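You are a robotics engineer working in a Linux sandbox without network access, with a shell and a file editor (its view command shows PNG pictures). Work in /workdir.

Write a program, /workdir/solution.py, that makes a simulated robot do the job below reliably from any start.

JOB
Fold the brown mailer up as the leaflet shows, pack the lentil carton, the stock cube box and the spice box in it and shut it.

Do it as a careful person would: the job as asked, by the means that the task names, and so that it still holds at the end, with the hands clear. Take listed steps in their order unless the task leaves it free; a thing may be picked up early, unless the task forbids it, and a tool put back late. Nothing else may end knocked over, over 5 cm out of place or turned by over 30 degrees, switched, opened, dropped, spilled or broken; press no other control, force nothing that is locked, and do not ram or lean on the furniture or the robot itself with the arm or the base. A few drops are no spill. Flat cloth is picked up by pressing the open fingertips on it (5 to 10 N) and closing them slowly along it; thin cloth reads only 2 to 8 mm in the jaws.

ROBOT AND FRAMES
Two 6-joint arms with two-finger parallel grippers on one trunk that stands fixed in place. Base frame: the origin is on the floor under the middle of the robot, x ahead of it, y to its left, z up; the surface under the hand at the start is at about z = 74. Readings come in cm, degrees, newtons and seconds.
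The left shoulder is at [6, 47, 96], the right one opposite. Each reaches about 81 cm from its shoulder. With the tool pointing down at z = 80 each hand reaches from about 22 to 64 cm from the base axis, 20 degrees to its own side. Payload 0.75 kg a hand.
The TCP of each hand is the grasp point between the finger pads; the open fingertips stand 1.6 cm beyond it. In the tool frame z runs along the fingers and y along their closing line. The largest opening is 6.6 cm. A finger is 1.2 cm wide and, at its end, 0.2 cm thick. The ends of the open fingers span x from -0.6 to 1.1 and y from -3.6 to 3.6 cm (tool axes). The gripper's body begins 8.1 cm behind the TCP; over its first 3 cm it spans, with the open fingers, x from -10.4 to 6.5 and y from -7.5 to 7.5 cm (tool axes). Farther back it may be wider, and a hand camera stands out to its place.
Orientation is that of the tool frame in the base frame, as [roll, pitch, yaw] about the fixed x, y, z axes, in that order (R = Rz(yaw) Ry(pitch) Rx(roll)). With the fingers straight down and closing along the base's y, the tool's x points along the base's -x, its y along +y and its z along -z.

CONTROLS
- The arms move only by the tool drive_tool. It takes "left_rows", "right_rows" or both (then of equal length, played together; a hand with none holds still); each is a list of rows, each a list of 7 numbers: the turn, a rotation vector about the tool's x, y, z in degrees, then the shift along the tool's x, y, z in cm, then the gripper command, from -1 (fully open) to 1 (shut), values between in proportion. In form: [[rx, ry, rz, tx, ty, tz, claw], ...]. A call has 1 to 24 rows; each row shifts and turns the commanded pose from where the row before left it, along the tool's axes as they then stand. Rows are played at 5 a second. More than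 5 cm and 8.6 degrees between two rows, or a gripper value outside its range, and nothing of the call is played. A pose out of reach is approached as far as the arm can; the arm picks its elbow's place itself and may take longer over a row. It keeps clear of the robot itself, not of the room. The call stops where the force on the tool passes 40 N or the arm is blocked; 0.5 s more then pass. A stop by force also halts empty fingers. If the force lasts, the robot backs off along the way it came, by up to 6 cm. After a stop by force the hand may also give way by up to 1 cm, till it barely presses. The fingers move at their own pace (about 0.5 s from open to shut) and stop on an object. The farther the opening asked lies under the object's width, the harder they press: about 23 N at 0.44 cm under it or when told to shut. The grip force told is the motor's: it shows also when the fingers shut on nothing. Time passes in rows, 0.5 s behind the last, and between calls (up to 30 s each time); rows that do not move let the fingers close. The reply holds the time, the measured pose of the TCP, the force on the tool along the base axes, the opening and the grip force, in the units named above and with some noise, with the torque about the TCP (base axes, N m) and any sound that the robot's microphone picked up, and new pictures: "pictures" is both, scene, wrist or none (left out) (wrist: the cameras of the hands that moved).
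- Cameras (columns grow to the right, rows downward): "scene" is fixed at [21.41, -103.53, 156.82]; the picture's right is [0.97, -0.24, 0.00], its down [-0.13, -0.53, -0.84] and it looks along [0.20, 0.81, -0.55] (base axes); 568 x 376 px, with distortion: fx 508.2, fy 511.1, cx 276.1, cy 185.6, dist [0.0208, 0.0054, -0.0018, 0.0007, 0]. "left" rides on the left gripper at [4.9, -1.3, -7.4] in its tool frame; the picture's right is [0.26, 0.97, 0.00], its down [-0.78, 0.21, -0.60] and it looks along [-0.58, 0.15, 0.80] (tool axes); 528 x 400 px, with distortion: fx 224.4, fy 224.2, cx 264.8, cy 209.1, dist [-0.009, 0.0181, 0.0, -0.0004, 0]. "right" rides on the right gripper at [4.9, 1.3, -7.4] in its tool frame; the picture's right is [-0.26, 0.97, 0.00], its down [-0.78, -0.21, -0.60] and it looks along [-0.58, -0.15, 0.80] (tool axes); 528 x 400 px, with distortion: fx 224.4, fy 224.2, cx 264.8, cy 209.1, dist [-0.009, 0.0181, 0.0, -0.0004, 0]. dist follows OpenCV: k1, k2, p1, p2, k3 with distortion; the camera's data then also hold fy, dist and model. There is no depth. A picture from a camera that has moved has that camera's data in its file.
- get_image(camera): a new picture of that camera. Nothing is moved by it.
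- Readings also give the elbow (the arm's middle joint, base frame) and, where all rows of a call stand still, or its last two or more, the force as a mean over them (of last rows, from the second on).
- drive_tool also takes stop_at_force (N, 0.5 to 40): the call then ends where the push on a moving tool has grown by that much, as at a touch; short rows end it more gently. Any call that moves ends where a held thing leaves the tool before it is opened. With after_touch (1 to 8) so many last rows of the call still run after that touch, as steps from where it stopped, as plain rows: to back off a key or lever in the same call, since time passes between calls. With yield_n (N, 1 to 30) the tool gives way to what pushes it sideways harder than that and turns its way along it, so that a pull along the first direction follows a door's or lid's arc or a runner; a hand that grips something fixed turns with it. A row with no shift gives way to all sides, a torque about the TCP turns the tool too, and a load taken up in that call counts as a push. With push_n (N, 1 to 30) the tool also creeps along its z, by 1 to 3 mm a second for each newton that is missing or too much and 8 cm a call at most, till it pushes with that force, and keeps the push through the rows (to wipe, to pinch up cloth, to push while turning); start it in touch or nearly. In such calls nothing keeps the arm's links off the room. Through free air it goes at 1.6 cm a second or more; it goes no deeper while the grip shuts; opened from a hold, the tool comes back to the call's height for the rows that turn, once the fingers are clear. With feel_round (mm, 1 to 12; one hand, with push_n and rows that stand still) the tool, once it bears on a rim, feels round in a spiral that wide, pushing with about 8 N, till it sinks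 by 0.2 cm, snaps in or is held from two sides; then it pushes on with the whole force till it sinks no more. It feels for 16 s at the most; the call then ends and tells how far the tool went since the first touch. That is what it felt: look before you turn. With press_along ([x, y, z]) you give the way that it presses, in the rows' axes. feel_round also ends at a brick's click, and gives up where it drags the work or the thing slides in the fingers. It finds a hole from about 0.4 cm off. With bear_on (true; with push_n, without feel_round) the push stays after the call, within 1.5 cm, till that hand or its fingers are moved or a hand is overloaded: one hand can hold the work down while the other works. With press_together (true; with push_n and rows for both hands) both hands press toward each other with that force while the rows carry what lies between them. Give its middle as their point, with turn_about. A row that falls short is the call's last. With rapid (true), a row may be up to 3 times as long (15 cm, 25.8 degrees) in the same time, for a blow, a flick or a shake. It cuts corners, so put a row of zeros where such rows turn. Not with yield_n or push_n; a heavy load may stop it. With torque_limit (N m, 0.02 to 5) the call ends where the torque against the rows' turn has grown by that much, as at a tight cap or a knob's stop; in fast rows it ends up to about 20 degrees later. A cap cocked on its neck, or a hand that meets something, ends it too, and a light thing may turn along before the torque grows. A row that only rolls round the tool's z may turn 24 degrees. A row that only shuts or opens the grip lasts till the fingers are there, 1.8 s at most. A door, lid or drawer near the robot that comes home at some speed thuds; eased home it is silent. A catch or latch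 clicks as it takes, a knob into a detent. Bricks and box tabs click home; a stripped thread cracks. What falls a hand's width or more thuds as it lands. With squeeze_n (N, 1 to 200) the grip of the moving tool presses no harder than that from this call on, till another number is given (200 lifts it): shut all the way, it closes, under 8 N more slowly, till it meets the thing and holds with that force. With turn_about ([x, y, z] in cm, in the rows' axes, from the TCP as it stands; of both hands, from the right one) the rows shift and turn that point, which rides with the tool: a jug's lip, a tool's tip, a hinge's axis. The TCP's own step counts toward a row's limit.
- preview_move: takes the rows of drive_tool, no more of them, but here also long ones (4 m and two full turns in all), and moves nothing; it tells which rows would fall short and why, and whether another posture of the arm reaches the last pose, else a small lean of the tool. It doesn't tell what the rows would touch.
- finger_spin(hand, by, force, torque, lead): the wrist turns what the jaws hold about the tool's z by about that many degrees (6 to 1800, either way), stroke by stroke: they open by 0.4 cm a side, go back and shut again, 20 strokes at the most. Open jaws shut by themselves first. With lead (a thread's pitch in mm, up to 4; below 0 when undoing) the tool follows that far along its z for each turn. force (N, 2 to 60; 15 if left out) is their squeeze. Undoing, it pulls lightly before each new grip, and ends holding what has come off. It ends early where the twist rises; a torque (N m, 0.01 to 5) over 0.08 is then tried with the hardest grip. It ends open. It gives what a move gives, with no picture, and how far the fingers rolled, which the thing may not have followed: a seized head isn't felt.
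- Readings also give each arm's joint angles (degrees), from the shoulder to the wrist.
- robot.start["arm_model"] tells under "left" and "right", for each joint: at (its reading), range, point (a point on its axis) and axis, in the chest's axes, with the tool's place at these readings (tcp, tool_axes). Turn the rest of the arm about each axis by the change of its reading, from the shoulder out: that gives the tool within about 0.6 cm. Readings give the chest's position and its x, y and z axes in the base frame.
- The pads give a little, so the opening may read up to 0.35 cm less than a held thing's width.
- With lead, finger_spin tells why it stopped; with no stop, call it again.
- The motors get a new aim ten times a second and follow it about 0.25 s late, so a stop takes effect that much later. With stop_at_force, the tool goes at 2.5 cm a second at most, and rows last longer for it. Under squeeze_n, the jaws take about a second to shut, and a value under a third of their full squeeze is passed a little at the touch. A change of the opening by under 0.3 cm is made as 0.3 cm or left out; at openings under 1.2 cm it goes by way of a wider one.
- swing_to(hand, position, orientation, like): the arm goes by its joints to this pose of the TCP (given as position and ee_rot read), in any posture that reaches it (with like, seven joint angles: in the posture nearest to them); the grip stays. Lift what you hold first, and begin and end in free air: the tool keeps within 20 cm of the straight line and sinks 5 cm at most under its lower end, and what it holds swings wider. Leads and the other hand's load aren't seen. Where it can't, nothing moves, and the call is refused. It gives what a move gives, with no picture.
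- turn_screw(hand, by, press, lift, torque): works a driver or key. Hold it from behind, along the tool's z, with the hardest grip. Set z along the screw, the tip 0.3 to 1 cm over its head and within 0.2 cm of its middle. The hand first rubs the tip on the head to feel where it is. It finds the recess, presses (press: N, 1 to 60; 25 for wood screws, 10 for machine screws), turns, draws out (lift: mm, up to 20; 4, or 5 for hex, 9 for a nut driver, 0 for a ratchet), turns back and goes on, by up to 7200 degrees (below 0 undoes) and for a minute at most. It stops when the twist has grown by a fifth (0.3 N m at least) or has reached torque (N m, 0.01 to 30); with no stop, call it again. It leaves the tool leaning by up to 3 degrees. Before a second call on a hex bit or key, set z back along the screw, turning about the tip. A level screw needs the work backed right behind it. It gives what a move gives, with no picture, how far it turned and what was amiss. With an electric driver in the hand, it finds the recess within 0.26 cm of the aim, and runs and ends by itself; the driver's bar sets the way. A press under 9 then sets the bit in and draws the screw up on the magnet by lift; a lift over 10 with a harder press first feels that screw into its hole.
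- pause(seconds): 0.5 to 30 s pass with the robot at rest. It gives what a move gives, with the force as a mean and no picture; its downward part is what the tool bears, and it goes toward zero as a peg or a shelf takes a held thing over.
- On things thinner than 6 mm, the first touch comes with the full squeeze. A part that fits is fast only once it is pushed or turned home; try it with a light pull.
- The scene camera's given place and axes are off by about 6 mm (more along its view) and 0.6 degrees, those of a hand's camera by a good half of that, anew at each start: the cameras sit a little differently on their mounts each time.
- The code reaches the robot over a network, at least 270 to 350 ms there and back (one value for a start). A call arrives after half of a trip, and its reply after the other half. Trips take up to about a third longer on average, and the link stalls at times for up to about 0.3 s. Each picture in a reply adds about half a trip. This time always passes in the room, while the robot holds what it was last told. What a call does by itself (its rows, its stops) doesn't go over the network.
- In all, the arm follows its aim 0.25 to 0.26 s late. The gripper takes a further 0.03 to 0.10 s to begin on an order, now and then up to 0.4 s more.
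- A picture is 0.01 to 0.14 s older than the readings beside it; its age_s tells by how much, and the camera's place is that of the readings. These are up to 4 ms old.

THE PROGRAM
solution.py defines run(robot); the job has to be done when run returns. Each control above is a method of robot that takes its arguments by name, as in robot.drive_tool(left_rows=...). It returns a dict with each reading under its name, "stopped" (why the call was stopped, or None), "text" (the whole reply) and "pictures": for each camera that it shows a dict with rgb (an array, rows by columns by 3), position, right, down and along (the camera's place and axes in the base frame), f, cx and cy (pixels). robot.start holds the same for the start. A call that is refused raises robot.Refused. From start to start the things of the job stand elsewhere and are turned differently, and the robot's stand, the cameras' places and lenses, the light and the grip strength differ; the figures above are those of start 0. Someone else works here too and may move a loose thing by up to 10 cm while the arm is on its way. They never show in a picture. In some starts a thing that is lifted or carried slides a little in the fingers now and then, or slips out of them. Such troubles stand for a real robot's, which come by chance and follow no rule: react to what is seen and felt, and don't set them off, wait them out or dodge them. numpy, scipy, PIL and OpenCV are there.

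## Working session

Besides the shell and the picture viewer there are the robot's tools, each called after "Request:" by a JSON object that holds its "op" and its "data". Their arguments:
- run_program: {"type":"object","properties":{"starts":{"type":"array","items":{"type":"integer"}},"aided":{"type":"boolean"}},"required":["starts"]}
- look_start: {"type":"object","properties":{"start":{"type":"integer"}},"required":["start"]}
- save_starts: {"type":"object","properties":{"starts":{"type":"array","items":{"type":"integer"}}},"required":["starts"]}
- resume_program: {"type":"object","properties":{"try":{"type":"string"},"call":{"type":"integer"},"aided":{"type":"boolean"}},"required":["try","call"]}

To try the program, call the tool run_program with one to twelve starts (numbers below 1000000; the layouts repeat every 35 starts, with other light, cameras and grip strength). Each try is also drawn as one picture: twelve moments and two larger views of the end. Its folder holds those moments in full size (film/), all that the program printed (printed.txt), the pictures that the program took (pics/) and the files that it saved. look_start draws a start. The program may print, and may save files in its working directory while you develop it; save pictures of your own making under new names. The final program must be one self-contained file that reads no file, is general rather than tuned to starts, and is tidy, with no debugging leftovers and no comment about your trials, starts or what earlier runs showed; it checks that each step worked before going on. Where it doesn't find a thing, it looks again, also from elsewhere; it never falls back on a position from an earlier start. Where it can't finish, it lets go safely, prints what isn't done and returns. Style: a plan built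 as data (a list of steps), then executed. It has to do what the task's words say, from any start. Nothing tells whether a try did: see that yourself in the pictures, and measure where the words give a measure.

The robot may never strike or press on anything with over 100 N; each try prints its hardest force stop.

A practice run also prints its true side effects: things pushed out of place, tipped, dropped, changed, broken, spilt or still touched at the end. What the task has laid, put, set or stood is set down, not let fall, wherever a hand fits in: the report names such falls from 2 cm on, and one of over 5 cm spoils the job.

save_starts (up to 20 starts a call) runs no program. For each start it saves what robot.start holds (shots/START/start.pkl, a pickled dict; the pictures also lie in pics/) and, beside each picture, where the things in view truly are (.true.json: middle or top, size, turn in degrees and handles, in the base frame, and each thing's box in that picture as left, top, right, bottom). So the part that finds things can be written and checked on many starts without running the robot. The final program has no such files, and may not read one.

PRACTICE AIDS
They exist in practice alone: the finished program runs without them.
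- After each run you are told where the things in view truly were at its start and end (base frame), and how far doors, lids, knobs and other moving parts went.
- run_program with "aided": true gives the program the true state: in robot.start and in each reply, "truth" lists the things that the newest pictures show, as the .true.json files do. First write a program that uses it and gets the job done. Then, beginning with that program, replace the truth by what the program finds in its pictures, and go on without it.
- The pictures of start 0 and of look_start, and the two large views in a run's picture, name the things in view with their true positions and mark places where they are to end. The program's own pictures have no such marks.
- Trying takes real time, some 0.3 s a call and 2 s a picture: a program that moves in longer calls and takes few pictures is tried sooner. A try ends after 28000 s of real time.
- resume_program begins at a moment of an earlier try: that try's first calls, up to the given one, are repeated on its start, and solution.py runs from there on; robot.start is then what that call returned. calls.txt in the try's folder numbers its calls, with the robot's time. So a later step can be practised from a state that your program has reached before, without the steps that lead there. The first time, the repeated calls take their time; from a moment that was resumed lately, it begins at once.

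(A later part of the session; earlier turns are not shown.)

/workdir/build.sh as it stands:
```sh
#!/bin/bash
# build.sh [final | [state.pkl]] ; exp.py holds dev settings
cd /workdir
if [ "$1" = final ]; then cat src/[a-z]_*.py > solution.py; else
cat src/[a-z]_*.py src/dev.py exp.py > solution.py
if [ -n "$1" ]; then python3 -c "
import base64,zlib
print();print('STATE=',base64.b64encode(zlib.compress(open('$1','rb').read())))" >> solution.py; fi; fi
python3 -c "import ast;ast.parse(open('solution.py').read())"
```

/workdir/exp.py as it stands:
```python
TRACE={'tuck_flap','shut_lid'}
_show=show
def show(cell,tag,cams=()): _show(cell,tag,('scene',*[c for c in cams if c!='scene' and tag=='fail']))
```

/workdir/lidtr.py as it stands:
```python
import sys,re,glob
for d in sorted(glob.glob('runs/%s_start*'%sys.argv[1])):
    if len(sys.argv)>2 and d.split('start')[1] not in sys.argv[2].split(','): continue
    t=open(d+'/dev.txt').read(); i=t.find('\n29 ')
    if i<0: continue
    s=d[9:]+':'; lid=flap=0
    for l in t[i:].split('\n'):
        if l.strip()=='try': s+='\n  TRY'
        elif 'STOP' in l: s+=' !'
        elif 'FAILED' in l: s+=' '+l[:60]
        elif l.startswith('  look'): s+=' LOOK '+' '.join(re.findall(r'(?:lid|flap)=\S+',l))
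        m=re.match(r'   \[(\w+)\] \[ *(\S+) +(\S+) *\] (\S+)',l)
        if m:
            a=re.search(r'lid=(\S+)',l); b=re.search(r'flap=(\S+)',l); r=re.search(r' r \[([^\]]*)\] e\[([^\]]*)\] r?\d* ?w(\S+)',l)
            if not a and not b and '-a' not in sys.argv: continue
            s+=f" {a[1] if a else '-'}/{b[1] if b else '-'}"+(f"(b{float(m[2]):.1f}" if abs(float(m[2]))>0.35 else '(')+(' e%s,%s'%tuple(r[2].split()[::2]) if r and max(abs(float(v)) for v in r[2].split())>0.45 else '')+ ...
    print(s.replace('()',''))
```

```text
truly, parts that move: brown mailer right front ear turns from 90 (shut) to 0 (open) degrees: -0 at the start, -35.9 to 159.1 on the way, 89.5 at the end; brown mailer right outer wall turns from 90 (shut) to 0 (open) degrees: -0 at the start, -0.2 to 90.6 on the way, 89.6 at the end; brown mailer right wall top turns from 90 (shut) to 0 (open) degrees: 0 at the start, 0 to 98.8 on the way, 82.4 at the end; brown mailer right inner wall turns from 90 (shut) to 0 (open) degrees: 0 at the start, -0.1 to 110 on the way, 96.9 at the end; brown mailer left back ear turns from 90 (shut) to 0 (open) degrees: 0 at the start, -37.4 to 163.3 on the way, 89.7 at the end; brown mailer left inner wall turns from 90 (shut) to 0 (open) degrees: 0 at the start, 0 to 109.3 on the way, 97 at the end; brown mailer front wall turns from 90 (shut) to 0 (open) degrees: 0 at the start, 0 to 148.5 on the way, 89.1 at the end; brown mailer left wall top turns from 90 (shut) to 0 (open) degrees: 0 at the start, -0.1 to 98.1 on the way, 82.3 at the end
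done

start 144: the program ran to its end; ended at 1304 s after 637 calls; force stops 0; side effects: none; picture: runs/078_start144/film.png
truly, at the start (base frame, cm): brown mailer middle [32.6, 4.9, 74.1], turned -109.0 degrees; lentil carton middle [48.7, 27.8, 74.9], turned -96.0 degrees; brown mailer inside top [33.0, 4.8, 74.3], turned -109.0 degrees; stock cube box middle [51.7, 17.3, 74.9], turned -76.0 degrees; spice box middle [42.0, -19.0, 74.9], turned -110.0 degrees; brown mailer right back ear middle [36.8, -9.4, 74.1], turned to 0.0 degrees (shut 90.0, open 0.0); brown mailer right outer wall middle [28.4, -7.1, 74.1], turned to -0.0 degrees (shut 90.0, open 0.0); brown mailer right wall top middle [27.4, -10.2, 74.1], turned to 0.0 degrees (shut 90.0, open 0.0); brown mailer right inner wall middle [26.3, -13.2, 74.1], turned to 0.0 degrees (shut 90.0, open 0.0); brown mailer right lid wing middle [45.7, -11.1, 74.1], turned to 0.0 degrees (shut 90.0, open 0.0); brown mailer back wall middle [41.0, 2.0, 74.1], turned to -0.0 degrees (shut 90.0, open 0.0); brown mailer right front ear middle [20.5, -3.7, 74.1], turned to -0.0 degrees (shut 90.0, open 0.0); brown mailer left inner wall middle [38.9, 23.0, 74.1], turned to 0.0 degrees (shut 90.0, open 0.0); brown mailer lid middle [49.1, -0.8, 74.1], turned to -0.0 degrees (shut 90.0, open 0.0); brown mailer left wall top middle [37.9, 20.0, 74.1], turned to 0.0 degrees (shut 90.0, open 0.0); brown mailer front wall middle [24.3, 7.8, 74.1], turned to 0.0 degrees (shut 90.0, open 0.0)
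truly, at the end (base frame, cm): brown mailer left wall top middle [38.8, 11.1, 80.0], turned to 86.2 degrees (shut 90.0, open 0.0); brown mailer right wall top middle [39.2, -7.9, 80.0], turned to 83.2 degrees (shut 90.0, open 0.0); brown mailer left outer wall middle [38.8, 11.4, 77.1], turned to 89.5 degrees (shut 90.0, open 0.0); brown mailer right outer wall middle [39.2, -8.3, 77.1], turned to 89.6 degrees (shut 90.0, open 0.0); brown mailer left inner wall middle [38.8, 10.7, 77.1], turned to 93.1 degrees (shut 90.0, open 0.0); brown mailer left lid wing middle [38.8, 10.1, 77.6], turned to 94.9 degrees (shut 90.0, open 0.0); brown mailer right inner wall middle [39.2, -7.6, 77.2], turned to 96.0 degrees (shut 90.0, open 0.0); brown mailer right lid wing middle [39.2, -7.1, 77.6], turned to 90.7 degrees (shut 90.0, open 0.0); eight-sided hub middle [26.0, -38.5, 77.9], turned -90.0 degrees; brown mailer lid middle [39.0, 1.6, 79.7], turned to 91.1 degrees (shut 90.0, open 0.0); brown mailer front wall middle [33.1, 1.4, 77.0], turned to 89.2 degrees (shut 90.0, open 0.0); brown mailer tuck flap middle [33.4, 1.5, 76.9], turned to 88.5 degrees (shut 90.0, open 0.0); marble foot middle [40.0, -38.5, 76.7], turned -90.0 degrees; brown mailer back wall middle [44.8, 1.7, 77.1], turned to 91.2 degrees (shut 90.0, open 0.0); yoghurt maker cover middle [34.2, 56.0, 79.6], turned 180.0 degrees; square post middle [54.5, -43.0, 75.2], turned -98.0 degrees
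truly, parts that move: brown mailer right back ear turns from 90 (shut) to 0 (open) degrees: 0 at the start, -18.3 to 159.4 on the way, 89.5 at the end; brown mailer right outer wall turns from 90 (shut) to 0 (open) degrees: -0 at the start, -0.2 to 90.5 on the way, 89.6 at the end; brown mailer right wall top turns from 90 (shut) to 0 (open) degrees: 0 at the start, -0.1 to 98.8 on the way, 83.2 at the end; brown mailer right inner wall turns from 90 (shut) to 0 (open) degrees: 0 at the start, -0.1 to 109.7 on the way, 96 at the end; brown mailer right lid wing turns from 90 (shut) to 0 (open) degrees: 0 at the start, -3.2 to 157.9 on the way, 90.7 at the end; brown mailer back wall turns from 90 (shut) to 0 (open) degrees: -0 at the start, -0 to 149.9 on the way, 91.2 at the end; brown mailer right front ear turns from 90 (shut) to 0 (open) degrees: -0 at the start, -37.1 to 161 on the way, 89.5 at the end; brown mailer left inner wall turns from 90 (shut) to 0 (open) degrees: 0 at the start, -0.1 to 110.6 on the way, 93.1 at the end
done
```

```bash
cd /workdir; cp -r src old/src_078; ./build.sh final; cp solution.py old/final_078.py; python3 lidtr.py 078 | cut -c1-220; for s in runs/078_*; do echo "$s: $(awk '/^[0-9]+ [a-z]/{st=$1} /^  try/{n[st]++} /FAILED|refused|STOP/&&!/held thing/{print "   ["st"] " substr($0,1,150)} END{for(k in n) if(n[k]>1) printf "%s x%d; ",k,n[k]}' $s/dev.txt)"; done
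```

```text
start127:
  TRY -/118 ! 36/136(b-0.7 e1.,0.8) 53/139(b-0.7 e1.2,1.5) ! ! 42/140(b-0.6 e0.8,-0.1) ! 66/143(b-0.5 e0.6,0.3) 65/103(b-0.6 e1.,0.4) 65/103(b-0.6 e1.,0.4) 84/95(b-0.8) 89/90(b-0.8) 91/89(b-0.8) LOOK lid=86/91 flap=88/89
start134:
  TRY 4/116(b-0.4) ! 47/116( e0.1,0.8) 72/116 69/103( e0.6,0.2) 69/103( e0.6,0.2) 85/95 91/89 91/- LOOK lid=111/91 flap=90/88
start135:
  TRY 5/116 44/128( e0.3,0.6) 68/127 65/104( e0.9,0.5) 66/104( e0.9,0.5) 85/94 90/89 91/88 LOOK lid=94/91 flap=83/88
start136:
  TRY 5/116 51/116 73/116 69/103( e0.7,0.2) 69/103( e0.7,0.2) 86/93 91/89 91/88 LOOK lid=86/91 flap=89/88
start137:
  TRY 5/116 ! 43/130( e0.5,0.7) 70/129 66/103( e1.,0.4) 66/103( e1.,0.4) 85/94(b-0.4) 91/89(b-0.4) 91/89(b-0.4) LOOK lid=121/91 flap=91/89
start138:
  TRY 5/118(b-0.4) ! ! 40/136(b-0.8 e0.7,0.5) 67/137(b-0.8) 65/103(b-0.9 e1.1,0.5) 65/103(b-1.0 e1.,0.5) 85/94(b-1.1) 91/89(b-1.1) 91/-(b-1.1) LOOK lid=91/91 flap=90/89
start139:
  TRY 4/117 ! 43/129( e0.5,0.6) 69/131 67/103( e0.9,0.4) 68/103( e0.9,0.4) 85/94(b-0.4) 91/89(b-0.4) 91/89(b-0.4) LOOK lid=86/91 flap=89/89
start140:
  TRY 4/118 44/129( e0.3,0.6) 67/131 65/104( e1.1,0.4) 66/103(b-0.4 e0.9,0.4) 84/95(b-0.5) 91/89(b-0.5) 91/-(b-0.5) LOOK lid=93/91 flap=90/89
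start141:
  TRY 5/115 45/129( e0.3,0.5) 69/128 68/103( e0.7,0.3) 68/103( e0.7,0.3) 86/94(b-0.4) 91/89(b-0.4) 91/89(b-0.4) LOOK lid=94/91 flap=83/89
start142:
  TRY 6/112(b-0.4) ! ! 42/131(b-0.5 e0.5,0.6) 68/132(b-0.5) 65/103(b-0.5 e0.8,0.5) 66/103(b-0.5 e0.8,0.5) 85/94(b-0.7) 91/89(b-0.7) 91/89(b-0.7) LOOK lid=94/91 flap=90/89
start143:
  TRY 5/114 ! ! 44/128( e0.4,0.6) 68/129 65/104( e0.9,0.6) 65/104( e0.9,0.6) 85/94 91/89 91/89 LOOK lid=86/91 flap=88/89
start144:
  TRY 4/113 44/126( e0.5,0.6) 69/126 68/103( e0.8,0.3) 68/103( e0.8,0.3) 85/94 90/89 91/- LOOK lid=87/91 flap=86/88
runs/078_start127: 10 x2; 24 x2; 
runs/078_start134: 10 x2; 
runs/078_start135: 4 x2; 10 x2; 
runs/078_start136: 24 x2; 
runs/078_start137:    [1]   FAILED: the lentil carton is no longer where it was
1 x2; 10 x2; 
runs/078_start138:    [7]     # 142 STOP stopped in row 1 (left hand): the force on the tool passed its ['lift_edge:1461']
   [7]   FAILED: stopped in row 1 (left hand): the force on the tool passed its limit at 40 N (the readings are from 
24 x2; 
runs/078_start139: 4 x2; 10 x2; 
runs/078_start140: 10 x2; 
runs/078_start141: 10 x2; 
runs/078_start142: 10 x2; 24 x3; 
runs/078_start143: 4 x2; 10 x2; 
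runs/078_start144: 4 x2; 
```

```bash
cd /workdir && ls && cmp solution.py old/final_078.py && echo same && wc solution.py
```

```text
T0.npy
T1.npy
build.sh
clicks.py
dry.py
e1.py
e2.py
e3.py
e4.py
ed1.py
ed2.py
ed3.py
ed4.py
ed5.py
ed6.py
ed7.py
ed8.py
exp.py
fing.py
goodset.pkl
goodset2.pkl
gs.py
last.sh
lay.py
lib0.py
lib_exp.py
lidtr.py
mkexp.py
mkset.py
mkset2.py
mont.py
mv0.py
old
outline.py
outline2.py
ov.py
pics
rgb1.npy
rows36.pkl
runs
s1.py
shots
solution.py
src
start0
sub.py
sum.py
t1.py
t10.py
t11.py
t12.py
t13.py
t14.py
t15.py
t16.py
t17.py
t18.py
t19.py
t2.py
t20.py
t21.py
t22.py
t23.py
t24.py
t25.py
t26.py
t27.py
t28.py
t29.py
t3.py
t30.py
t31.py
t32.py
t33.py
t34.py
t35.py
t36.py
t37.py
t38.py
t39.py
t4.py
t40.py
t41.py
t42.py
t5.py
t6.py
t7.py
t8.py
t9.py
v
view.py
same
 1926 10966 90153 solution.py
```

Request:
{"op": "run_program", "data": {"starts": [1000,1001,1002,1003,1004,1005,1006,1007,1008,1009,1010,1011]}}

```text
start 1000: the program ran to its end; ended at 1344 s after 660 calls; force stops 1, the hardest at 40 N; side effects: none; picture: runs/079_start1000/film.png
truly, at the start (base frame, cm): brown mailer middle [33.1, -6.1, 74.1], turned -83.0 degrees; lentil carton middle [50.3, 28.6, 74.9], turned -106.0 degrees; brown mailer inside top [33.5, -6.0, 74.3], turned -83.0 degrees; stock cube box middle [49.8, 18.0, 74.9], turned -99.0 degrees; spice box middle [50.7, -25.7, 74.9], turned -94.0 degrees; brown mailer right back ear middle [43.1, -17.1, 74.1], turned to 0.0 degrees (shut 90.0, open 0.0); brown mailer right outer wall middle [34.6, -18.7, 74.1], turned to -0.0 degrees (shut 90.0, open 0.0); brown mailer right wall top middle [35.0, -22.0, 74.1], turned to 0.0 degrees (shut 90.0, open 0.0); brown mailer right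 inner wall middle [35.3, -25.1, 74.1], turned to 0.0 degrees (shut 90.0, open 0.0); brown mailer back wall middle [41.8, -5.0, 74.1], turned to -0.0 degrees (shut 90.0, open 0.0); brown mailer right lid wing middle [51.8, -14.8, 74.1], turned to 0.0 degrees (shut 90.0, open 0.0); brown mailer right front ear middle [25.9, -19.1, 74.1], turned to -0.0 degrees (shut 90.0, open 0.0); brown mailer lid middle [50.4, -4.0, 74.1], turned to -0.0 degrees (shut 90.0, open 0.0); brown mailer front wall middle [24.4, -7.1, 74.1], turned to 0.0 degrees (shut 90.0, open 0.0); marble foot middle [40.0, -38.5, 76.7], turned -90.0 degrees; brown mailer left back ear middle [40.3, 7.0, 74.1], turned to 0.0 degrees (shut 90.0, open 0.0)
truly, at the end (base frame, cm): brown mailer right wall top middle [38.3, -8.5, 80.0], turned to 81.8 degrees (shut 90.0, open 0.0); brown mailer left wall top middle [38.7, 10.5, 80.0], turned to 82.3 degrees (shut 90.0, open 0.0); brown mailer right outer wall middle [38.3, -8.8, 77.1], turned to 89.6 degrees (shut 90.0, open 0.0); brown mailer left outer wall middle [38.7, 10.9, 77.1], turned to 89.6 degrees (shut 90.0, open 0.0); brown mailer right inner wall middle [38.3, -8.1, 77.2], turned to 97.4 degrees (shut 90.0, open 0.0); brown mailer right lid wing middle [38.3, -7.5, 77.6], turned to 94.2 degrees (shut 90.0, open 0.0); brown mailer left inner wall middle [38.7, 10.2, 77.2], turned to 96.9 degrees (shut 90.0, open 0.0); brown mailer left lid wing middle [38.7, 9.6, 77.6], turned to 92.8 degrees (shut 90.0, open 0.0); eight-sided hub middle [26.0, -38.5, 77.9], turned -90.0 degrees; brown mailer lid middle [38.6, 1.0, 79.7], turned to 91.0 degrees (shut 90.0, open 0.0); brown mailer front wall middle [32.6, 1.1, 77.0], turned to 89.1 degrees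 (shut 90.0, open 0.0); brown mailer tuck flap middle [32.9, 1.1, 76.9], turned to 88.6 degrees (shut 90.0, open 0.0); marble foot middle [40.0, -38.5, 76.7], turned -90.0 degrees; brown mailer back wall middle [44.4, 0.9, 77.1], turned to 91.3 degrees (shut 90.0, open 0.0); yoghurt maker cover middle [34.2, 56.0, 79.6], turned 180.0 degrees; square post middle [54.5, -43.0, 75.2], turned -98.0 degrees
truly, parts that move: brown mailer right back ear turns from 90 (shut) to 0 (open) degrees: 0 at the start, -16.2 to 160.7 on the way, 89.5 at the end; brown mailer right outer wall turns from 90 (shut) to 0 (open) degrees: -0 at the start, -0.1 to 90.5 on the way, 89.6 at the end; brown mailer right wall top turns from 90 (shut) to 0 (open) degrees: 0 at the start, -0.3 to 98.9 on the way, 81.8 at the end; brown mailer right inner wall turns from 90 (shut) to 0 (open) degrees: 0 at the start, 0 to 110.4 on the way, 97.4 at the end; brown mailer back wall turns from 90 (shut) to 0 (open) degrees: -0 at the start, -0.4 to 149.1 on the way, 91.3 at the end; brown mailer right lid wing turns from 90 (shut) to 0 (open) degrees: 0 at the start, -3 to 163.5 on the way, 94.2 at the end; brown mailer right front ear turns from 90 (shut) to 0 (open) degrees: -0 at the start, -37.4 to 160.7 on the way, 89.5 at the end; brown mailer lid turns from 90 (shut) to 0 (open) degrees: -0 at the start, -4.6 to 91 on the way, 91 at the end
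The mailer is folded, packed and shut.

start 1001: the program ran to its end; ended at 1354 s after 642 calls; force stops 0; side effects: none; picture: runs/079_start1001/film.png
truly, at the start (base frame, cm): brown mailer middle [30.0, -0.3, 74.1], turned -93.0 degrees; lentil carton middle [40.6, 31.7, 74.9], turned -73.0 degrees; brown mailer inside top [30.4, -0.3, 74.3], turned -93.0 degrees; stock cube box middle [45.7, 21.7, 74.9], turned -60.0 degrees; spice box middle [49.0, -25.6, 74.9], turned -79.0 degrees; brown mailer left inner wall middle [31.0, 18.9, 74.1], turned to 0.0 degrees (shut 90.0, open 0.0); brown mailer left wall top middle [30.8, 15.7, 74.1], turned to 0.0 degrees (shut 90.0, open 0.0); brown mailer left back ear middle [39.3, 11.4, 74.1], turned to 0.0 degrees (shut 90.0, open 0.0); brown mailer right back ear middle [38.0, -12.8, 74.1], turned to 0.0 degrees (shut 90.0, open 0.0); brown mailer right outer wall middle [29.3, -13.0, 74.1], turned to -0.0 degrees (shut 90.0, open 0.0); brown mailer left lid wing middle [48.1, 9.6, 74.1], turned to 0.0 degrees (shut 90.0, open 0.0); brown mailer left outer wall middle [30.7, 12.5, 74.1], turned to -0.0 degrees (shut 90.0, open 0.0); brown mailer right wall top middle [29.2, -16.2, 74.1], turned to 0.0 degrees (shut 90.0, open 0.0); brown mailer back wall middle [38.8, -0.7, 74.1], turned to -0.0 degrees (shut 90.0, open 0.0); brown mailer right inner wall middle [29.0, -19.4, 74.1], turned to 0.0 degrees (shut 90.0, open 0.0); brown mailer right lid wing middle [47.0, -12.0, 74.1], turned to 0.0 degrees (shut 90.0, open 0.0)
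truly, at the end (base frame, cm): brown mailer right wall top middle [39.0, -8.0, 80.0], turned to 80.6 degrees (shut 90.0, open 0.0); brown mailer left wall top middle [39.4, 11.0, 80.0], turned to 83.9 degrees (shut 90.0, open 0.0); brown mailer right outer wall middle [39.0, -8.4, 77.1], turned to 89.6 degrees (shut 90.0, open 0.0); brown mailer left outer wall middle [39.4, 11.3, 77.1], turned to 89.6 degrees (shut 90.0, open 0.0); brown mailer right inner wall middle [39.0, -7.7, 77.2], turned to 98.6 degrees (shut 90.0, open 0.0); brown mailer left inner wall middle [39.3, 10.6, 77.2], turned to 95.3 degrees (shut 90.0, open 0.0); brown mailer right lid wing middle [39.0, -7.1, 77.6], turned to 93.5 degrees (shut 90.0, open 0.0); brown mailer left lid wing middle [39.3, 10.0, 77.6], turned to 94.4 degrees (shut 90.0, open 0.0); eight-sided hub middle [26.0, -38.5, 77.9], turned -90.0 degrees; brown mailer lid middle [39.2, 1.5, 79.7], turned to 91.0 degrees (shut 90.0, open 0.0); brown mailer front wall middle [33.2, 1.6, 77.0], turned to 89.1 degrees (shut 90.0, open 0.0); brown mailer tuck flap middle [33.5, 1.6, 76.9], turned to 88.6 degrees (shut 90.0, open 0.0); marble foot middle [40.0, -38.5, 76.7], turned -90.0 degrees; brown mailer back wall middle [45.0, 1.4, 77.1], turned to 91.3 degrees (shut 90.0, open 0.0); square post middle [54.5, -43.0, 75.2], turned -98.0 degrees; yoghurt maker cover middle [34.2, 56.0, 79.6], turned 180.0 degrees
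truly, parts that move: brown mailer left inner wall turns from 90 (shut) to 0 (open) degrees: 0 at the start, 0 to 110.4 on the way, 95.3 at the end; brown mailer left wall top turns from 90 (shut) to 0 (open) degrees: 0 at the start, 0 to 98.6 on the way, 83.9 at the end; brown mailer left back ear turns from 90 (shut) to 0 (open) degrees: 0 at the start, -40.1 to 160.5 on the way, 89.5 at the end; brown mailer right back ear turns from 90 (shut) to 0 (open) degrees: 0 at the start, -18.9 to 161.1 on the way, 89.5 at the end; brown mailer right outer wall turns from 90 (shut) to 0 (open) degrees: -0 at the start, -0.2 to 90.5 on the way, 89.6 at the end; brown mailer left lid wing turns from 90 (shut) to 0 (open) degrees: 0 at the start, 0 to 163.8 on the way, 94.4 at the end; brown mailer left outer wall turns from 90 (shut) to 0 (open) degrees: -0 at the start, -0.2 to 90.6 on the way, 89.6 at the end; brown mailer right wall top turns from 90 (shut) to 0 (open) degrees: 0 at the start, -0.2 to 98.6 on the way, 80.6 at the end
The mailer is folded, packed and shut.

start 1002: the program ran to its end; ended at 1314 s after 632 calls; force stops 0; side effects: none; picture: runs/079_start1002/film.png
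truly, at the start (base frame, cm): brown mailer middle [34.6, -3.6, 74.1], turned -81.0 degrees; lentil carton middle [49.8, 31.4, 74.9], turned -119.0 degrees; brown mailer inside top [35.0, -3.5, 74.3], turned -81.0 degrees; stock cube box middle [51.5, 20.6, 74.9], turned -106.0 degrees; spice box middle [52.1, -25.0, 74.9], turned -102.0 degrees; brown mailer left inner wall middle [31.6, 15.3, 74.1], turned to 0.0 degrees (shut 90.0, open 0.0); brown mailer left wall top middle [32.1, 12.2, 74.1], turned to 0.0 degrees (shut 90.0, open 0.0); brown mailer left back ear middle [41.3, 9.7, 74.1], turned to 0.0 degrees (shut 90.0, open 0.0); brown mailer left outer wall middle [32.6, 9.0, 74.1], turned to -0.0 degrees (shut 90.0, open 0.0); brown mailer right outer wall middle [36.6, -16.2, 74.1], turned to -0.0 degrees (shut 90.0, open 0.0); brown mailer right front ear middle [27.9, -16.9, 74.1], turned to -0.0 degrees (shut 90.0, open 0.0); brown mailer left lid wing middle [50.2, 9.9, 74.1], turned to 0.0 degrees (shut 90.0, open 0.0); brown mailer right wall top middle [37.1, -19.4, 74.1], turned to 0.0 degrees (shut 90.0, open 0.0); brown mailer right inner wall middle [37.6, -22.5, 74.1], turned to 0.0 degrees (shut 90.0, open 0.0); brown mailer front wall middle [25.9, -5.0, 74.1], turned to 0.0 degrees (shut 90.0, open 0.0); brown mailer left front ear middle [24.1, 7.0, 74.1], turned to -0.0 degrees (shut 90.0, open 0.0)
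truly, at the end (base frame, cm): brown mailer left wall top middle [38.4, 10.8, 79.9], turned to 93.1 degrees (shut 90.0, open 0.0); brown mailer right wall top middle [38.9, -8.2, 80.0], turned to 82.0 degrees (shut 90.0, open 0.0); brown mailer left outer wall middle [38.3, 11.1, 77.1], turned to 89.5 degrees (shut 90.0, open 0.0); brown mailer left lid wing middle [38.3, 9.9, 77.7], turned to 93.1 degrees (shut 90.0, open 0.0); brown mailer right outer wall middle [38.9, -8.6, 77.1], turned to 89.6 degrees (shut 90.0, open 0.0); brown mailer left inner wall middle [38.4, 10.4, 77.1], turned to 86.2 degrees (shut 90.0, open 0.0); brown mailer right inner wall middle [38.9, -7.8, 77.2], turned to 97.2 degrees (shut 90.0, open 0.0); brown mailer right lid wing middle [38.8, -7.1, 77.7], turned to 98.1 degrees (shut 90.0, open 0.0); eight-sided hub middle [26.0, -38.5, 77.9], turned -90.0 degrees; brown mailer lid middle [38.7, 1.3, 79.8], turned to 89.9 degrees (shut 90.0, open 0.0); brown mailer tuck flap middle [33.0, 1.1, 77.2], turned to 89.7 degrees (shut 90.0, open 0.0); brown mailer front wall middle [32.7, 1.1, 77.0], turned to 89.1 degrees (shut 90.0, open 0.0); marble foot middle [40.0, -38.5, 76.7], turned -90.0 degrees; brown mailer back wall middle [44.5, 1.5, 77.1], turned to 91.2 degrees (shut 90.0, open 0.0); yoghurt maker cover middle [34.2, 56.0, 79.6], turned 180.0 degrees; square post middle [54.5, -43.0, 75.2], turned -98.0 degrees
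truly, parts that move: brown mailer left inner wall turns from 90 (shut) to 0 (open) degrees: 0 at the start, 0 to 110.5 on the way, 86.2 at the end; brown mailer left wall top turns from 90 (shut) to 0 (open) degrees: 0 at the start, -0.1 to 98.7 on the way, 93.1 at the end; brown mailer left back ear turns from 90 (shut) to 0 (open) degrees: 0 at the start, -39.1 to 163.7 on the way, 89.5 at the end; brown mailer left outer wall turns from 90 (shut) to 0 (open) degrees: -0 at the start, -0.2 to 90.6 on the way, 89.5 at the end; brown mailer right outer wall turns from 90 (shut) to 0 (open) degrees: -0 at the start, -0.2 to 90.5 on the way, 89.6 at the end; brown mailer right front ear turns from 90 (shut) to 0 (open) degrees: -0 at the start, -37.4 to 157.7 on the way, 89.5 at the end; brown mailer left lid wing turns from 90 (shut) to 0 (open) degrees: 0 at the start, 0 to 161.9 on the way, 93.1 at the end; brown mailer right wall top turns from 90 (shut) to 0 (open) degrees: 0 at the start, -0.2 to 98.6 on the way, 82 at the end
The mailer is folded, packed and shut.

start 1003: the program ran to its end; ended at 1331 s after 635 calls; force stops 1, the hardest at 40 N; side effects: none; picture: runs/079_start1003/film.png
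truly, at the start (base frame, cm): brown mailer middle [33.7, -0.5, 74.1], turned -98.0 degrees; lentil carton middle [46.9, 30.6, 74.9], turned -111.0 degrees; brown mailer inside top [34.1, -0.6, 74.3], turned -98.0 degrees; stock cube box middle [47.8, 21.4, 74.9], turned -61.0 degrees; spice box middle [56.9, -24.8, 74.9], turned -69.0 degrees; brown mailer left inner wall middle [36.3, 18.5, 74.1], turned to 0.0 degrees (shut 90.0, open 0.0); brown mailer left wall top middle [35.9, 15.3, 74.1], turned to 0.0 degrees (shut 90.0, open 0.0); brown mailer left outer wall middle [35.5, 12.1, 74.1], turned to -0.0 degrees (shut 90.0, open 0.0); brown mailer left back ear middle [44.0, 10.3, 74.1], turned to 0.0 degrees (shut 90.0, open 0.0); brown mailer left front ear middle [26.8, 12.7, 74.1], turned to -0.0 degrees (shut 90.0, open 0.0); brown mailer left lid wing middle [52.6, 7.8, 74.1], turned to 0.0 degrees (shut 90.0, open 0.0); brown mailer back wall middle [42.4, -1.7, 74.1], turned to -0.0 degrees (shut 90.0, open 0.0); brown mailer right front ear middle [23.5, -11.3, 74.1], turned to -0.0 degrees (shut 90.0, open 0.0); brown mailer front wall middle [25.0, 0.7, 74.1], turned to 0.0 degrees (shut 90.0, open 0.0); brown mailer right outer wall middle [32.0, -13.1, 74.1], turned to -0.0 degrees (shut 90.0, open 0.0); brown mailer right wall top middle [31.5, -16.3, 74.1], turned to 0.0 degrees (shut 90.0, open 0.0)
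truly, at the end (base frame, cm): brown mailer right wall top middle [38.7, -8.7, 80.0], turned to 83.6 degrees (shut 90.0, open 0.0); brown mailer left wall top middle [38.9, 10.3, 80.0], turned to 83.1 degrees (shut 90.0, open 0.0); brown mailer right outer wall middle [38.6, -9.1, 77.1], turned to 89.6 degrees (shut 90.0, open 0.0); brown mailer left outer wall middle [38.9, 10.6, 77.1], turned to 89.6 degrees (shut 90.0, open 0.0); brown mailer right inner wall middle [38.7, -8.3, 77.2], turned to 95.7 degrees (shut 90.0, open 0.0); brown mailer right lid wing middle [38.6, -7.7, 77.6], turned to 95.9 degrees (shut 90.0, open 0.0); brown mailer left inner wall middle [38.9, 9.9, 77.2], turned to 96.2 degrees (shut 90.0, open 0.0); brown mailer left lid wing middle [38.9, 9.4, 77.6], turned to 93.6 degrees (shut 90.0, open 0.0); eight-sided hub middle [26.0, -38.5, 77.9], turned -90.0 degrees; brown mailer lid middle [38.8, 0.8, 79.8], turned to 90.6 degrees (shut 90.0, open 0.0); brown mailer front wall middle [32.8, 0.9, 77.0], turned to 89.1 degrees (shut 90.0, open 0.0); brown mailer tuck flap middle [33.1, 0.9, 77.0], turned to 88.9 degrees (shut 90.0, open 0.0); marble foot middle [40.0, -38.5, 76.7], turned -90.0 degrees; brown mailer back wall middle [44.6, 0.7, 77.1], turned to 91.3 degrees (shut 90.0, open 0.0); yoghurt maker cover middle [34.2, 56.0, 79.6], turned 180.0 degrees; square post middle [54.5, -43.0, 75.2], turned -98.0 degrees
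truly, parts that move: brown mailer left inner wall turns from 90 (shut) to 0 (open) degrees: 0 at the start, 0 to 107.5 on the way, 96.2 at the end; brown mailer left wall top turns from 90 (shut) to 0 (open) degrees: 0 at the start, 0 to 98.9 on the way, 83.1 at the end; brown mailer left outer wall turns from 90 (shut) to 0 (open) degrees: -0 at the start, -0.2 to 90.6 on the way, 89.6 at the end; brown mailer left back ear turns from 90 (shut) to 0 (open) degrees: 0 at the start, -37.9 to 162.2 on the way, 89.5 at the end; brown mailer left front ear turns from 90 (shut) to 0 (open) degrees: -0 at the start, -29.4 to 162.9 on the way, 89.5 at the end; brown mailer left lid wing turns from 90 (shut) to 0 (open) degrees: 0 at the start, 0 to 162.4 on the way, 93.6 at the end; brown mailer back wall turns from 90 (shut) to 0 (open) degrees: -0 at the start, -0.4 to 149.4 on the way, 91.3 at the end; brown mailer right front ear turns from 90 (shut) to 0 (open) degrees: -0 at the start, -36.1 to 160.5 on the way, 89.5 at the end
The mailer is folded, packed and shut.

start 1004: the program ran to its end; ended at 1344 s after 647 calls; force stops 0; side effects: none; picture: runs/079_start1004/film.png
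truly, at the start (base frame, cm): brown mailer middle [32.8, -8.1, 74.1], turned -69.0 degrees; lentil carton middle [48.9, 30.8, 74.9], turned -83.0 degrees; brown mailer inside top [33.1, -7.9, 74.3], turned -69.0 degrees; stock cube box middle [52.0, 15.2, 74.9], turned -62.0 degrees; spice box middle [55.5, -24.1, 74.9], turned -95.0 degrees; brown mailer right outer wall middle [37.3, -20.0, 74.1], turned to -0.0 degrees (shut 90.0, open 0.0); brown mailer right wall top middle [38.4, -23.0, 74.1], turned to 0.0 degrees (shut 90.0, open 0.0); brown mailer right inner wall middle [39.5, -26.0, 74.1], turned to 0.0 degrees (shut 90.0, open 0.0); brown mailer right front ear middle [28.9, -22.4, 74.1], turned to -0.0 degrees (shut 90.0, open 0.0); brown mailer right back ear middle [45.1, -16.3, 74.1], turned to 0.0 degrees (shut 90.0, open 0.0); brown mailer front wall middle [24.5, -11.2, 74.1], turned to 0.0 degrees (shut 90.0, open 0.0); brown mailer left inner wall middle [26.0, 9.9, 74.1], turned to 0.0 degrees (shut 90.0, open 0.0); brown mailer left wall top middle [27.1, 6.9, 74.1], turned to 0.0 degrees (shut 90.0, open 0.0); brown mailer back wall middle [41.0, -4.9, 74.1], turned to -0.0 degrees (shut 90.0, open 0.0); eight-sided hub middle [26.0, -38.5, 77.9], turned -90.0 degrees; marble foot middle [40.0, -38.5, 76.7], turned -90.0 degrees
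truly, at the end (base frame, cm): brown mailer right wall top middle [38.0, -8.7, 80.0], turned to 82.0 degrees (shut 90.0, open 0.0); brown mailer left wall top middle [38.4, 10.3, 80.0], turned to 82.0 degrees (shut 90.0, open 0.0); brown mailer right outer wall middle [38.0, -9.1, 77.1], turned to 89.6 degrees (shut 90.0, open 0.0); brown mailer right inner wall middle [38.0, -8.4, 77.2], turned to 97.2 degrees (shut 90.0, open 0.0); brown mailer right lid wing middle [38.0, -7.7, 77.6], turned to 94.7 degrees (shut 90.0, open 0.0); brown mailer left outer wall middle [38.4, 10.6, 77.1], turned to 89.6 degrees (shut 90.0, open 0.0); brown mailer left inner wall middle [38.4, 9.9, 77.2], turned to 97.2 degrees (shut 90.0, open 0.0); brown mailer left lid wing middle [38.4, 9.4, 77.6], turned to 91.2 degrees (shut 90.0, open 0.0); eight-sided hub middle [26.0, -38.5, 77.9], turned -90.0 degrees; brown mailer lid middle [38.2, 0.8, 79.7], turned to 91.0 degrees (shut 90.0, open 0.0); brown mailer front wall middle [32.3, 0.9, 77.0], turned to 89.1 degrees (shut 90.0, open 0.0); brown mailer tuck flap middle [32.6, 0.9, 76.9], turned to 88.6 degrees (shut 90.0, open 0.0); marble foot middle [40.0, -38.5, 76.7], turned -90.0 degrees; brown mailer back wall middle [44.0, 0.7, 77.1], turned to 91.3 degrees (shut 90.0, open 0.0); yoghurt maker cover middle [34.2, 56.0, 79.6], turned 180.0 degrees; square post middle [54.5, -43.0, 75.2], turned -98.0 degrees
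truly, parts that move: brown mailer right outer wall turns from 90 (shut) to 0 (open) degrees: -0 at the start, -0.2 to 90.5 on the way, 89.6 at the end; brown mailer right wall top turns from 90 (shut) to 0 (open) degrees: 0 at the start, -0.1 to 98.8 on the way, 82 at the end; brown mailer right inner wall turns from 90 (shut) to 0 (open) degrees: 0 at the start, 0 to 109.8 on the way, 97.2 at the end; brown mailer right front ear turns from 90 (shut) to 0 (open) degrees: -0 at the start, -36.1 to 158.8 on the way, 89.5 at the end; brown mailer right back ear turns from 90 (shut) to 0 (open) degrees: 0 at the start, -13.2 to 162.3 on the way, 89.5 at the end; brown mailer front wall turns from 90 (shut) to 0 (open) degrees: 0 at the start, 0 to 148.3 on the way, 89.1 at the end; brown mailer left inner wall turns from 90 (shut) to 0 (open) degrees: 0 at the start, 0 to 109.2 on the way, 97.2 at the end; brown mailer left wall top turns from 90 (shut) to 0 (open) degrees: 0 at the start, -0.1 to 98.7 on the way, 82 at the end
The mailer is folded, packed and shut.

start 1005: the program ran to its end; ended at 1281 s after 629 calls; force stops 0; side effects: none; picture: runs/079_start1005/film.png
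truly, at the start (base frame, cm): brown mailer middle [35.1, -2.3, 74.1], turned -64.0 degrees; lentil carton middle [51.5, 30.6, 74.9], turned -61.0 degrees; brown mailer inside top [35.4, -2.1, 74.3], turned -64.0 degrees; stock cube box middle [55.1, 20.6, 74.9], turned -87.0 degrees; spice box middle [55.5, -25.3, 74.9], turned -96.0 degrees; brown mailer left back ear middle [37.5, 12.4, 74.1], turned to 0.0 degrees (shut 90.0, open 0.0); brown mailer left lid wing middle [46.1, 15.2, 74.1], turned to 0.0 degrees (shut 90.0, open 0.0); brown mailer left inner wall middle [26.6, 14.9, 74.1], turned to 0.0 degrees (shut 90.0, open 0.0); brown mailer left wall top middle [28.0, 12.1, 74.1], turned to 0.0 degrees (shut 90.0, open 0.0); brown mailer left outer wall middle [29.4, 9.2, 74.1], turned to -0.0 degrees (shut 90.0, open 0.0); brown mailer front wall middle [27.2, -6.2, 74.1], turned to 0.0 degrees (shut 90.0, open 0.0); brown mailer right front ear middle [32.6, -17.0, 74.1], turned to -0.0 degrees (shut 90.0, open 0.0); brown mailer right outer wall middle [40.7, -13.7, 74.1], turned to -0.0 degrees (shut 90.0, open 0.0); brown mailer right wall top middle [42.1, -16.7, 74.1], turned to 0.0 degrees (shut 90.0, open 0.0); brown mailer back wall middle [43.0, 1.6, 74.1], turned to -0.0 degrees (shut 90.0, open 0.0); brown mailer lid middle [50.7, 5.4, 74.1], turned to -0.0 degrees (shut 90.0, open 0.0)
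truly, at the end (base frame, cm): brown mailer left wall top middle [38.8, 11.1, 79.9], turned to 93.3 degrees (shut 90.0, open 0.0); brown mailer right wall top middle [38.8, -7.9, 80.0], turned to 82.6 degrees (shut 90.0, open 0.0); brown mailer left outer wall middle [38.8, 11.5, 77.1], turned to 89.5 degrees (shut 90.0, open 0.0); brown mailer right outer wall middle [38.8, -8.3, 77.1], turned to 89.6 degrees (shut 90.0, open 0.0); brown mailer left lid wing middle [38.8, 10.2, 77.6], turned to 93.2 degrees (shut 90.0, open 0.0); brown mailer left inner wall middle [38.8, 10.7, 77.1], turned to 86.0 degrees (shut 90.0, open 0.0); brown mailer right inner wall middle [38.8, -7.5, 77.2], turned to 96.6 degrees (shut 90.0, open 0.0); brown mailer right lid wing middle [38.8, -6.8, 77.6], turned to 98.8 degrees (shut 90.0, open 0.0); eight-sided hub middle [26.0, -38.5, 77.9], turned -90.0 degrees; brown mailer lid middle [38.9, 1.6, 79.8], turned to 90.7 degrees (shut 90.0, open 0.0); brown mailer front wall middle [32.9, 1.6, 77.0], turned to 89.1 degrees (shut 90.0, open 0.0); brown mailer tuck flap middle [33.2, 1.6, 77.0], turned to 88.9 degrees (shut 90.0, open 0.0); marble foot middle [40.0, -38.5, 76.7], turned -90.0 degrees; brown mailer back wall middle [44.7, 1.6, 77.1], turned to 91.3 degrees (shut 90.0, open 0.0); yoghurt maker cover middle [34.2, 56.0, 79.6], turned 180.0 degrees; square post middle [54.5, -43.0, 75.2], turned -98.0 degrees
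truly, parts that move: brown mailer left back ear turns from 90 (shut) to 0 (open) degrees: 0 at the start, -38.4 to 163.5 on the way, 89.5 at the end; brown mailer left lid wing turns from 90 (shut) to 0 (open) degrees: 0 at the start, -0.5 to 162.1 on the way, 93.2 at the end; brown mailer left inner wall turns from 90 (shut) to 0 (open) degrees: 0 at the start, 0 to 110.9 on the way, 86 at the end; brown mailer left wall top turns from 90 (shut) to 0 (open) degrees: 0 at the start, -0.1 to 98.7 on the way, 93.3 at the end; brown mailer left outer wall turns from 90 (shut) to 0 (open) degrees: -0 at the start, -0.2 to 90.6 on the way, 89.5 at the end; brown mailer front wall turns from 90 (shut) to 0 (open) degrees: 0 at the start, 0 to 149 on the way, 89.1 at the end; brown mailer right front ear turns from 90 (shut) to 0 (open) degrees: -0 at the start, -36.9 to 161.3 on the way, 89.5 at the end; brown mailer right outer wall turns from 90 (shut) to 0 (open) degrees: -0 at the start, -0.2 to 90.5 on the way, 89.6 at the end
The mailer is folded, packed and shut.

start 1006: the program crashed; ended at 1346 s after 661 calls; force stops 0; side effects: none; picture: runs/079_start1006/film.png
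truly, at the start (base frame, cm): brown mailer middle [34.6, 3.7, 74.1], turned -94.0 degrees; lentil carton middle [43.5, 27.6, 74.9], turned -111.0 degrees; brown mailer inside top [35.0, 3.7, 74.3], turned -94.0 degrees; stock cube box middle [54.5, 23.3, 74.9], turned -109.0 degrees; spice box middle [40.7, -23.3, 74.9], turned -104.0 degrees; brown mailer left front ear middle [26.7, 16.3, 74.1], turned to -0.0 degrees (shut 90.0, open 0.0); brown mailer left outer wall middle [35.4, 16.4, 74.1], turned to -0.0 degrees (shut 90.0, open 0.0); brown mailer left wall top middle [35.6, 19.6, 74.1], turned to 0.0 degrees (shut 90.0, open 0.0); brown mailer left inner wall middle [35.9, 22.8, 74.1], turned to 0.0 degrees (shut 90.0, open 0.0); brown mailer right front ear middle [25.1, -7.8, 74.1], turned to -0.0 degrees (shut 90.0, open 0.0); brown mailer front wall middle [25.8, 4.3, 74.1], turned to 0.0 degrees (shut 90.0, open 0.0); brown mailer left back ear middle [44.0, 15.2, 74.1], turned to 0.0 degrees (shut 90.0, open 0.0); brown mailer right outer wall middle [33.7, -9.0, 74.1], turned to -0.0 degrees (shut 90.0, open 0.0); brown mailer right wall top middle [33.5, -12.3, 74.1], turned to 0.0 degrees (shut 90.0, open 0.0); brown mailer right inner wall middle [33.3, -15.4, 74.1], turned to 0.0 degrees (shut 90.0, open 0.0); brown mailer back wall middle [43.4, 3.1, 74.1], turned to -0.0 degrees (shut 90.0, open 0.0)
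truly, at the end (base frame, cm): brown mailer front wall middle [32.6, 1.0, 77.0], turned to 89.2 degrees (shut 90.0, open 0.0); brown mailer tuck flap middle [32.9, 1.0, 76.9], turned to 88.5 degrees (shut 90.0, open 0.0); brown mailer lid middle [38.6, 0.9, 79.7], turned to 91.0 degrees (shut 90.0, open 0.0); brown mailer right front ear middle [35.2, -8.6, 77.0], turned to 89.5 degrees (shut 90.0, open 0.0); brown mailer right lid wing middle [38.5, -7.4, 77.6], turned to 99.5 degrees (shut 90.0, open 0.0); brown mailer right wall top middle [38.5, -8.6, 80.0], turned to 84.2 degrees (shut 90.0, open 0.0); brown mailer right inner wall middle [38.5, -8.2, 77.2], turned to 95.1 degrees (shut 90.0, open 0.0); brown mailer back wall middle [44.4, 0.9, 77.1], turned to 91.3 degrees (shut 90.0, open 0.0); brown mailer left front ear middle [35.3, 10.4, 77.0], turned to 89.9 degrees (shut 90.0, open 0.0); brown mailer left lid wing middle [38.6, 9.6, 77.6], turned to 91.9 degrees (shut 90.0, open 0.0); brown mailer left wall top middle [38.6, 10.5, 80.0], turned to 81.7 degrees (shut 90.0, open 0.0); brown mailer left inner wall middle [38.6, 10.1, 77.2], turned to 97.5 degrees (shut 90.0, open 0.0); brown mailer left outer wall middle [38.6, 10.8, 77.1], turned to 89.6 degrees (shut 90.0, open 0.0); eight-sided hub middle [26.0, -38.5, 77.9], turned -90.0 degrees; marble foot middle [40.0, -38.5, 76.7], turned -90.0 degrees; leaflet middle [74.3, -8.2, 87.3], turned -100.0 degrees
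truly, parts that move: brown mailer left front ear turns from 90 (shut) to 0 (open) degrees: -0 at the start, -32.2 to 169.3 on the way, 89.9 at the end; brown mailer left outer wall turns from 90 (shut) to 0 (open) degrees: -0 at the start, -0.2 to 90.6 on the way, 89.6 at the end; brown mailer left wall top turns from 90 (shut) to 0 (open) degrees: 0 at the start, -0.1 to 98.7 on the way, 81.7 at the end; brown mailer left inner wall turns from 90 (shut) to 0 (open) degrees: 0 at the start, 0 to 109.3 on the way, 97.5 at the end; brown mailer right front ear turns from 90 (shut) to 0 (open) degrees: -0 at the start, -36.9 to 165.1 on the way, 89.5 at the end; brown mailer front wall turns from 90 (shut) to 0 (open) degrees: 0 at the start, 0 to 149.3 on the way, 89.2 at the end; brown mailer left back ear turns from 90 (shut) to 0 (open) degrees: 0 at the start, -36.6 to 159.9 on the way, 89.5 at the end; brown mailer right outer wall turns from 90 (shut) to 0 (open) degrees: -0 at the start, -0.2 to 90.5 on the way, 89.5 at the end
Traceback (most recent call last):
  File "solution.py", line 1920, in run
    trouble = carry_out(cell, step, None if places else placing)
  File "solution.py", line 1903, in carry_out
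    step.action(cell, *step.arguments)
    ~~~~~~~~~~~^^^^^^^^^^^^^^^^^^^^^^^
  File "solution.py", line 1763, in shut_lid
    hand.go(*[on_lid(angle, force=2) for angle in (80, 87) if angle > lid])
    ~~~~~~~^^^^^^^^^^^^^^^^^^^^^^^^^^^^^^^^^^^^^^^^^^^^^^^^^^^^^^^^^^^^^^^^
  File "solution.py", line 822, in go
    self.cell.move(**{self.name: goals}, **options)
    ~~~~~~~~~~~~~~^^^^^^^^^^^^^^^^^^^^^^^^^^^^^^^^^
  File "solution.py", line 715, in move
    ends[hand] = (joints, lag, push)
                               ^^^^
UnboundLocalError: cannot access local variable 'push' where it is not associated with a value

start 1007: the program ran to its end; ended at 1319 s after 616 calls; force stops 0; side effects: none; picture: runs/079_start1007/film.png
truly, at the start (base frame, cm): brown mailer middle [30.9, -0.6, 74.1], turned -79.0 degrees; lentil carton middle [46.3, 28.6, 74.9], turned -111.0 degrees; brown mailer inside top [31.3, -0.5, 74.3], turned -79.0 degrees; stock cube box middle [55.2, 19.3, 74.9], turned -80.0 degrees; spice box middle [45.4, -19.6, 74.9], turned -68.0 degrees; brown mailer left back ear middle [37.2, 12.9, 74.1], turned to 0.0 degrees (shut 90.0, open 0.0); brown mailer left lid wing middle [46.2, 13.3, 74.1], turned to 0.0 degrees (shut 90.0, open 0.0); brown mailer left inner wall middle [27.4, 18.2, 74.1], turned to 0.0 degrees (shut 90.0, open 0.0); brown mailer left wall top middle [28.0, 15.1, 74.1], turned to 0.0 degrees (shut 90.0, open 0.0); brown mailer left outer wall middle [28.6, 11.9, 74.1], turned to -0.0 degrees (shut 90.0, open 0.0); brown mailer back wall middle [39.6, 1.0, 74.1], turned to -0.0 degrees (shut 90.0, open 0.0); brown mailer lid middle [48.1, 2.6, 74.1], turned to -0.0 degrees (shut 90.0, open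 0.0); brown mailer left front ear middle [20.2, 9.7, 74.1], turned to -0.0 degrees (shut 90.0, open 0.0); brown mailer tuck flap middle [56.2, 4.1, 74.1], turned to -0.0 degrees (shut 90.0, open 0.0); brown mailer front wall middle [22.3, -2.2, 74.1], turned to 0.0 degrees (shut 90.0, open 0.0); brown mailer right outer wall middle [33.3, -13.2, 74.1], turned to -0.0 degrees (shut 90.0, open 0.0)
truly, at the end (base frame, cm): brown mailer right wall top middle [39.0, -8.3, 80.0], turned to 84.3 degrees (shut 90.0, open 0.0); brown mailer left wall top middle [39.0, 10.7, 80.0], turned to 84.5 degrees (shut 90.0, open 0.0); brown mailer right outer wall middle [39.0, -8.6, 77.1], turned to 89.5 degrees (shut 90.0, open 0.0); brown mailer right inner wall middle [39.0, -7.9, 77.2], turned to 94.9 degrees (shut 90.0, open 0.0); brown mailer left outer wall middle [39.0, 11.1, 77.1], turned to 89.6 degrees (shut 90.0, open 0.0); brown mailer right lid wing middle [39.0, -7.3, 77.6], turned to 96.1 degrees (shut 90.0, open 0.0); brown mailer left inner wall middle [39.0, 10.4, 77.2], turned to 94.8 degrees (shut 90.0, open 0.0); brown mailer left lid wing middle [39.0, 9.8, 77.6], turned to 92.8 degrees (shut 90.0, open 0.0); eight-sided hub middle [26.0, -38.5, 77.9], turned -90.0 degrees; brown mailer lid middle [39.0, 1.2, 79.7], turned to 91.0 degrees (shut 90.0, open 0.0); brown mailer front wall middle [33.1, 1.2, 77.0], turned to 89.1 degrees (shut 90.0, open 0.0); brown mailer tuck flap middle [33.4, 1.2, 76.9], turned to 88.6 degrees (shut 90.0, open 0.0); marble foot middle [40.0, -38.5, 76.7], turned -90.0 degrees; brown mailer back wall middle [44.8, 1.2, 77.1], turned to 91.3 degrees (shut 90.0, open 0.0); yoghurt maker cover middle [34.2, 56.0, 79.6], turned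 180.0 degrees; square post middle [54.5, -43.0, 75.2], turned -98.0 degrees
truly, parts that move: brown mailer left back ear turns from 90 (shut) to 0 (open) degrees: 0 at the start, -38.9 to 162.7 on the way, 89.5 at the end; brown mailer left lid wing turns from 90 (shut) to 0 (open) degrees: 0 at the start, -1.3 to 160.9 on the way, 92.8 at the end; brown mailer left inner wall turns from 90 (shut) to 0 (open) degrees: 0 at the start, 0 to 99.2 on the way, 94.8 at the end; brown mailer left wall top turns from 90 (shut) to 0 (open) degrees: 0 at the start, -0.1 to 98.8 on the way, 84.5 at the end; brown mailer left outer wall turns from 90 (shut) to 0 (open) degrees: -0 at the start, -0.2 to 90.6 on the way, 89.6 at the end; brown mailer back wall turns from 90 (shut) to 0 (open) degrees: -0 at the start, -0.5 to 149.3 on the way, 91.3 at the end; brown mailer lid turns from 90 (shut) to 0 (open) degrees: -0 at the start, -4.9 to 91 on the way, 91 at the end; brown mailer left front ear turns from 90 (shut) to 0 (open) degrees: -0 at the start, -29.3 to 167 on the way, 89.5 at the end
The mailer is folded, packed and shut.

start 1008: the program ran to its end; ended at 1360 s after 654 calls; force stops 0; side effects: none; picture: runs/079_start1008/film.png
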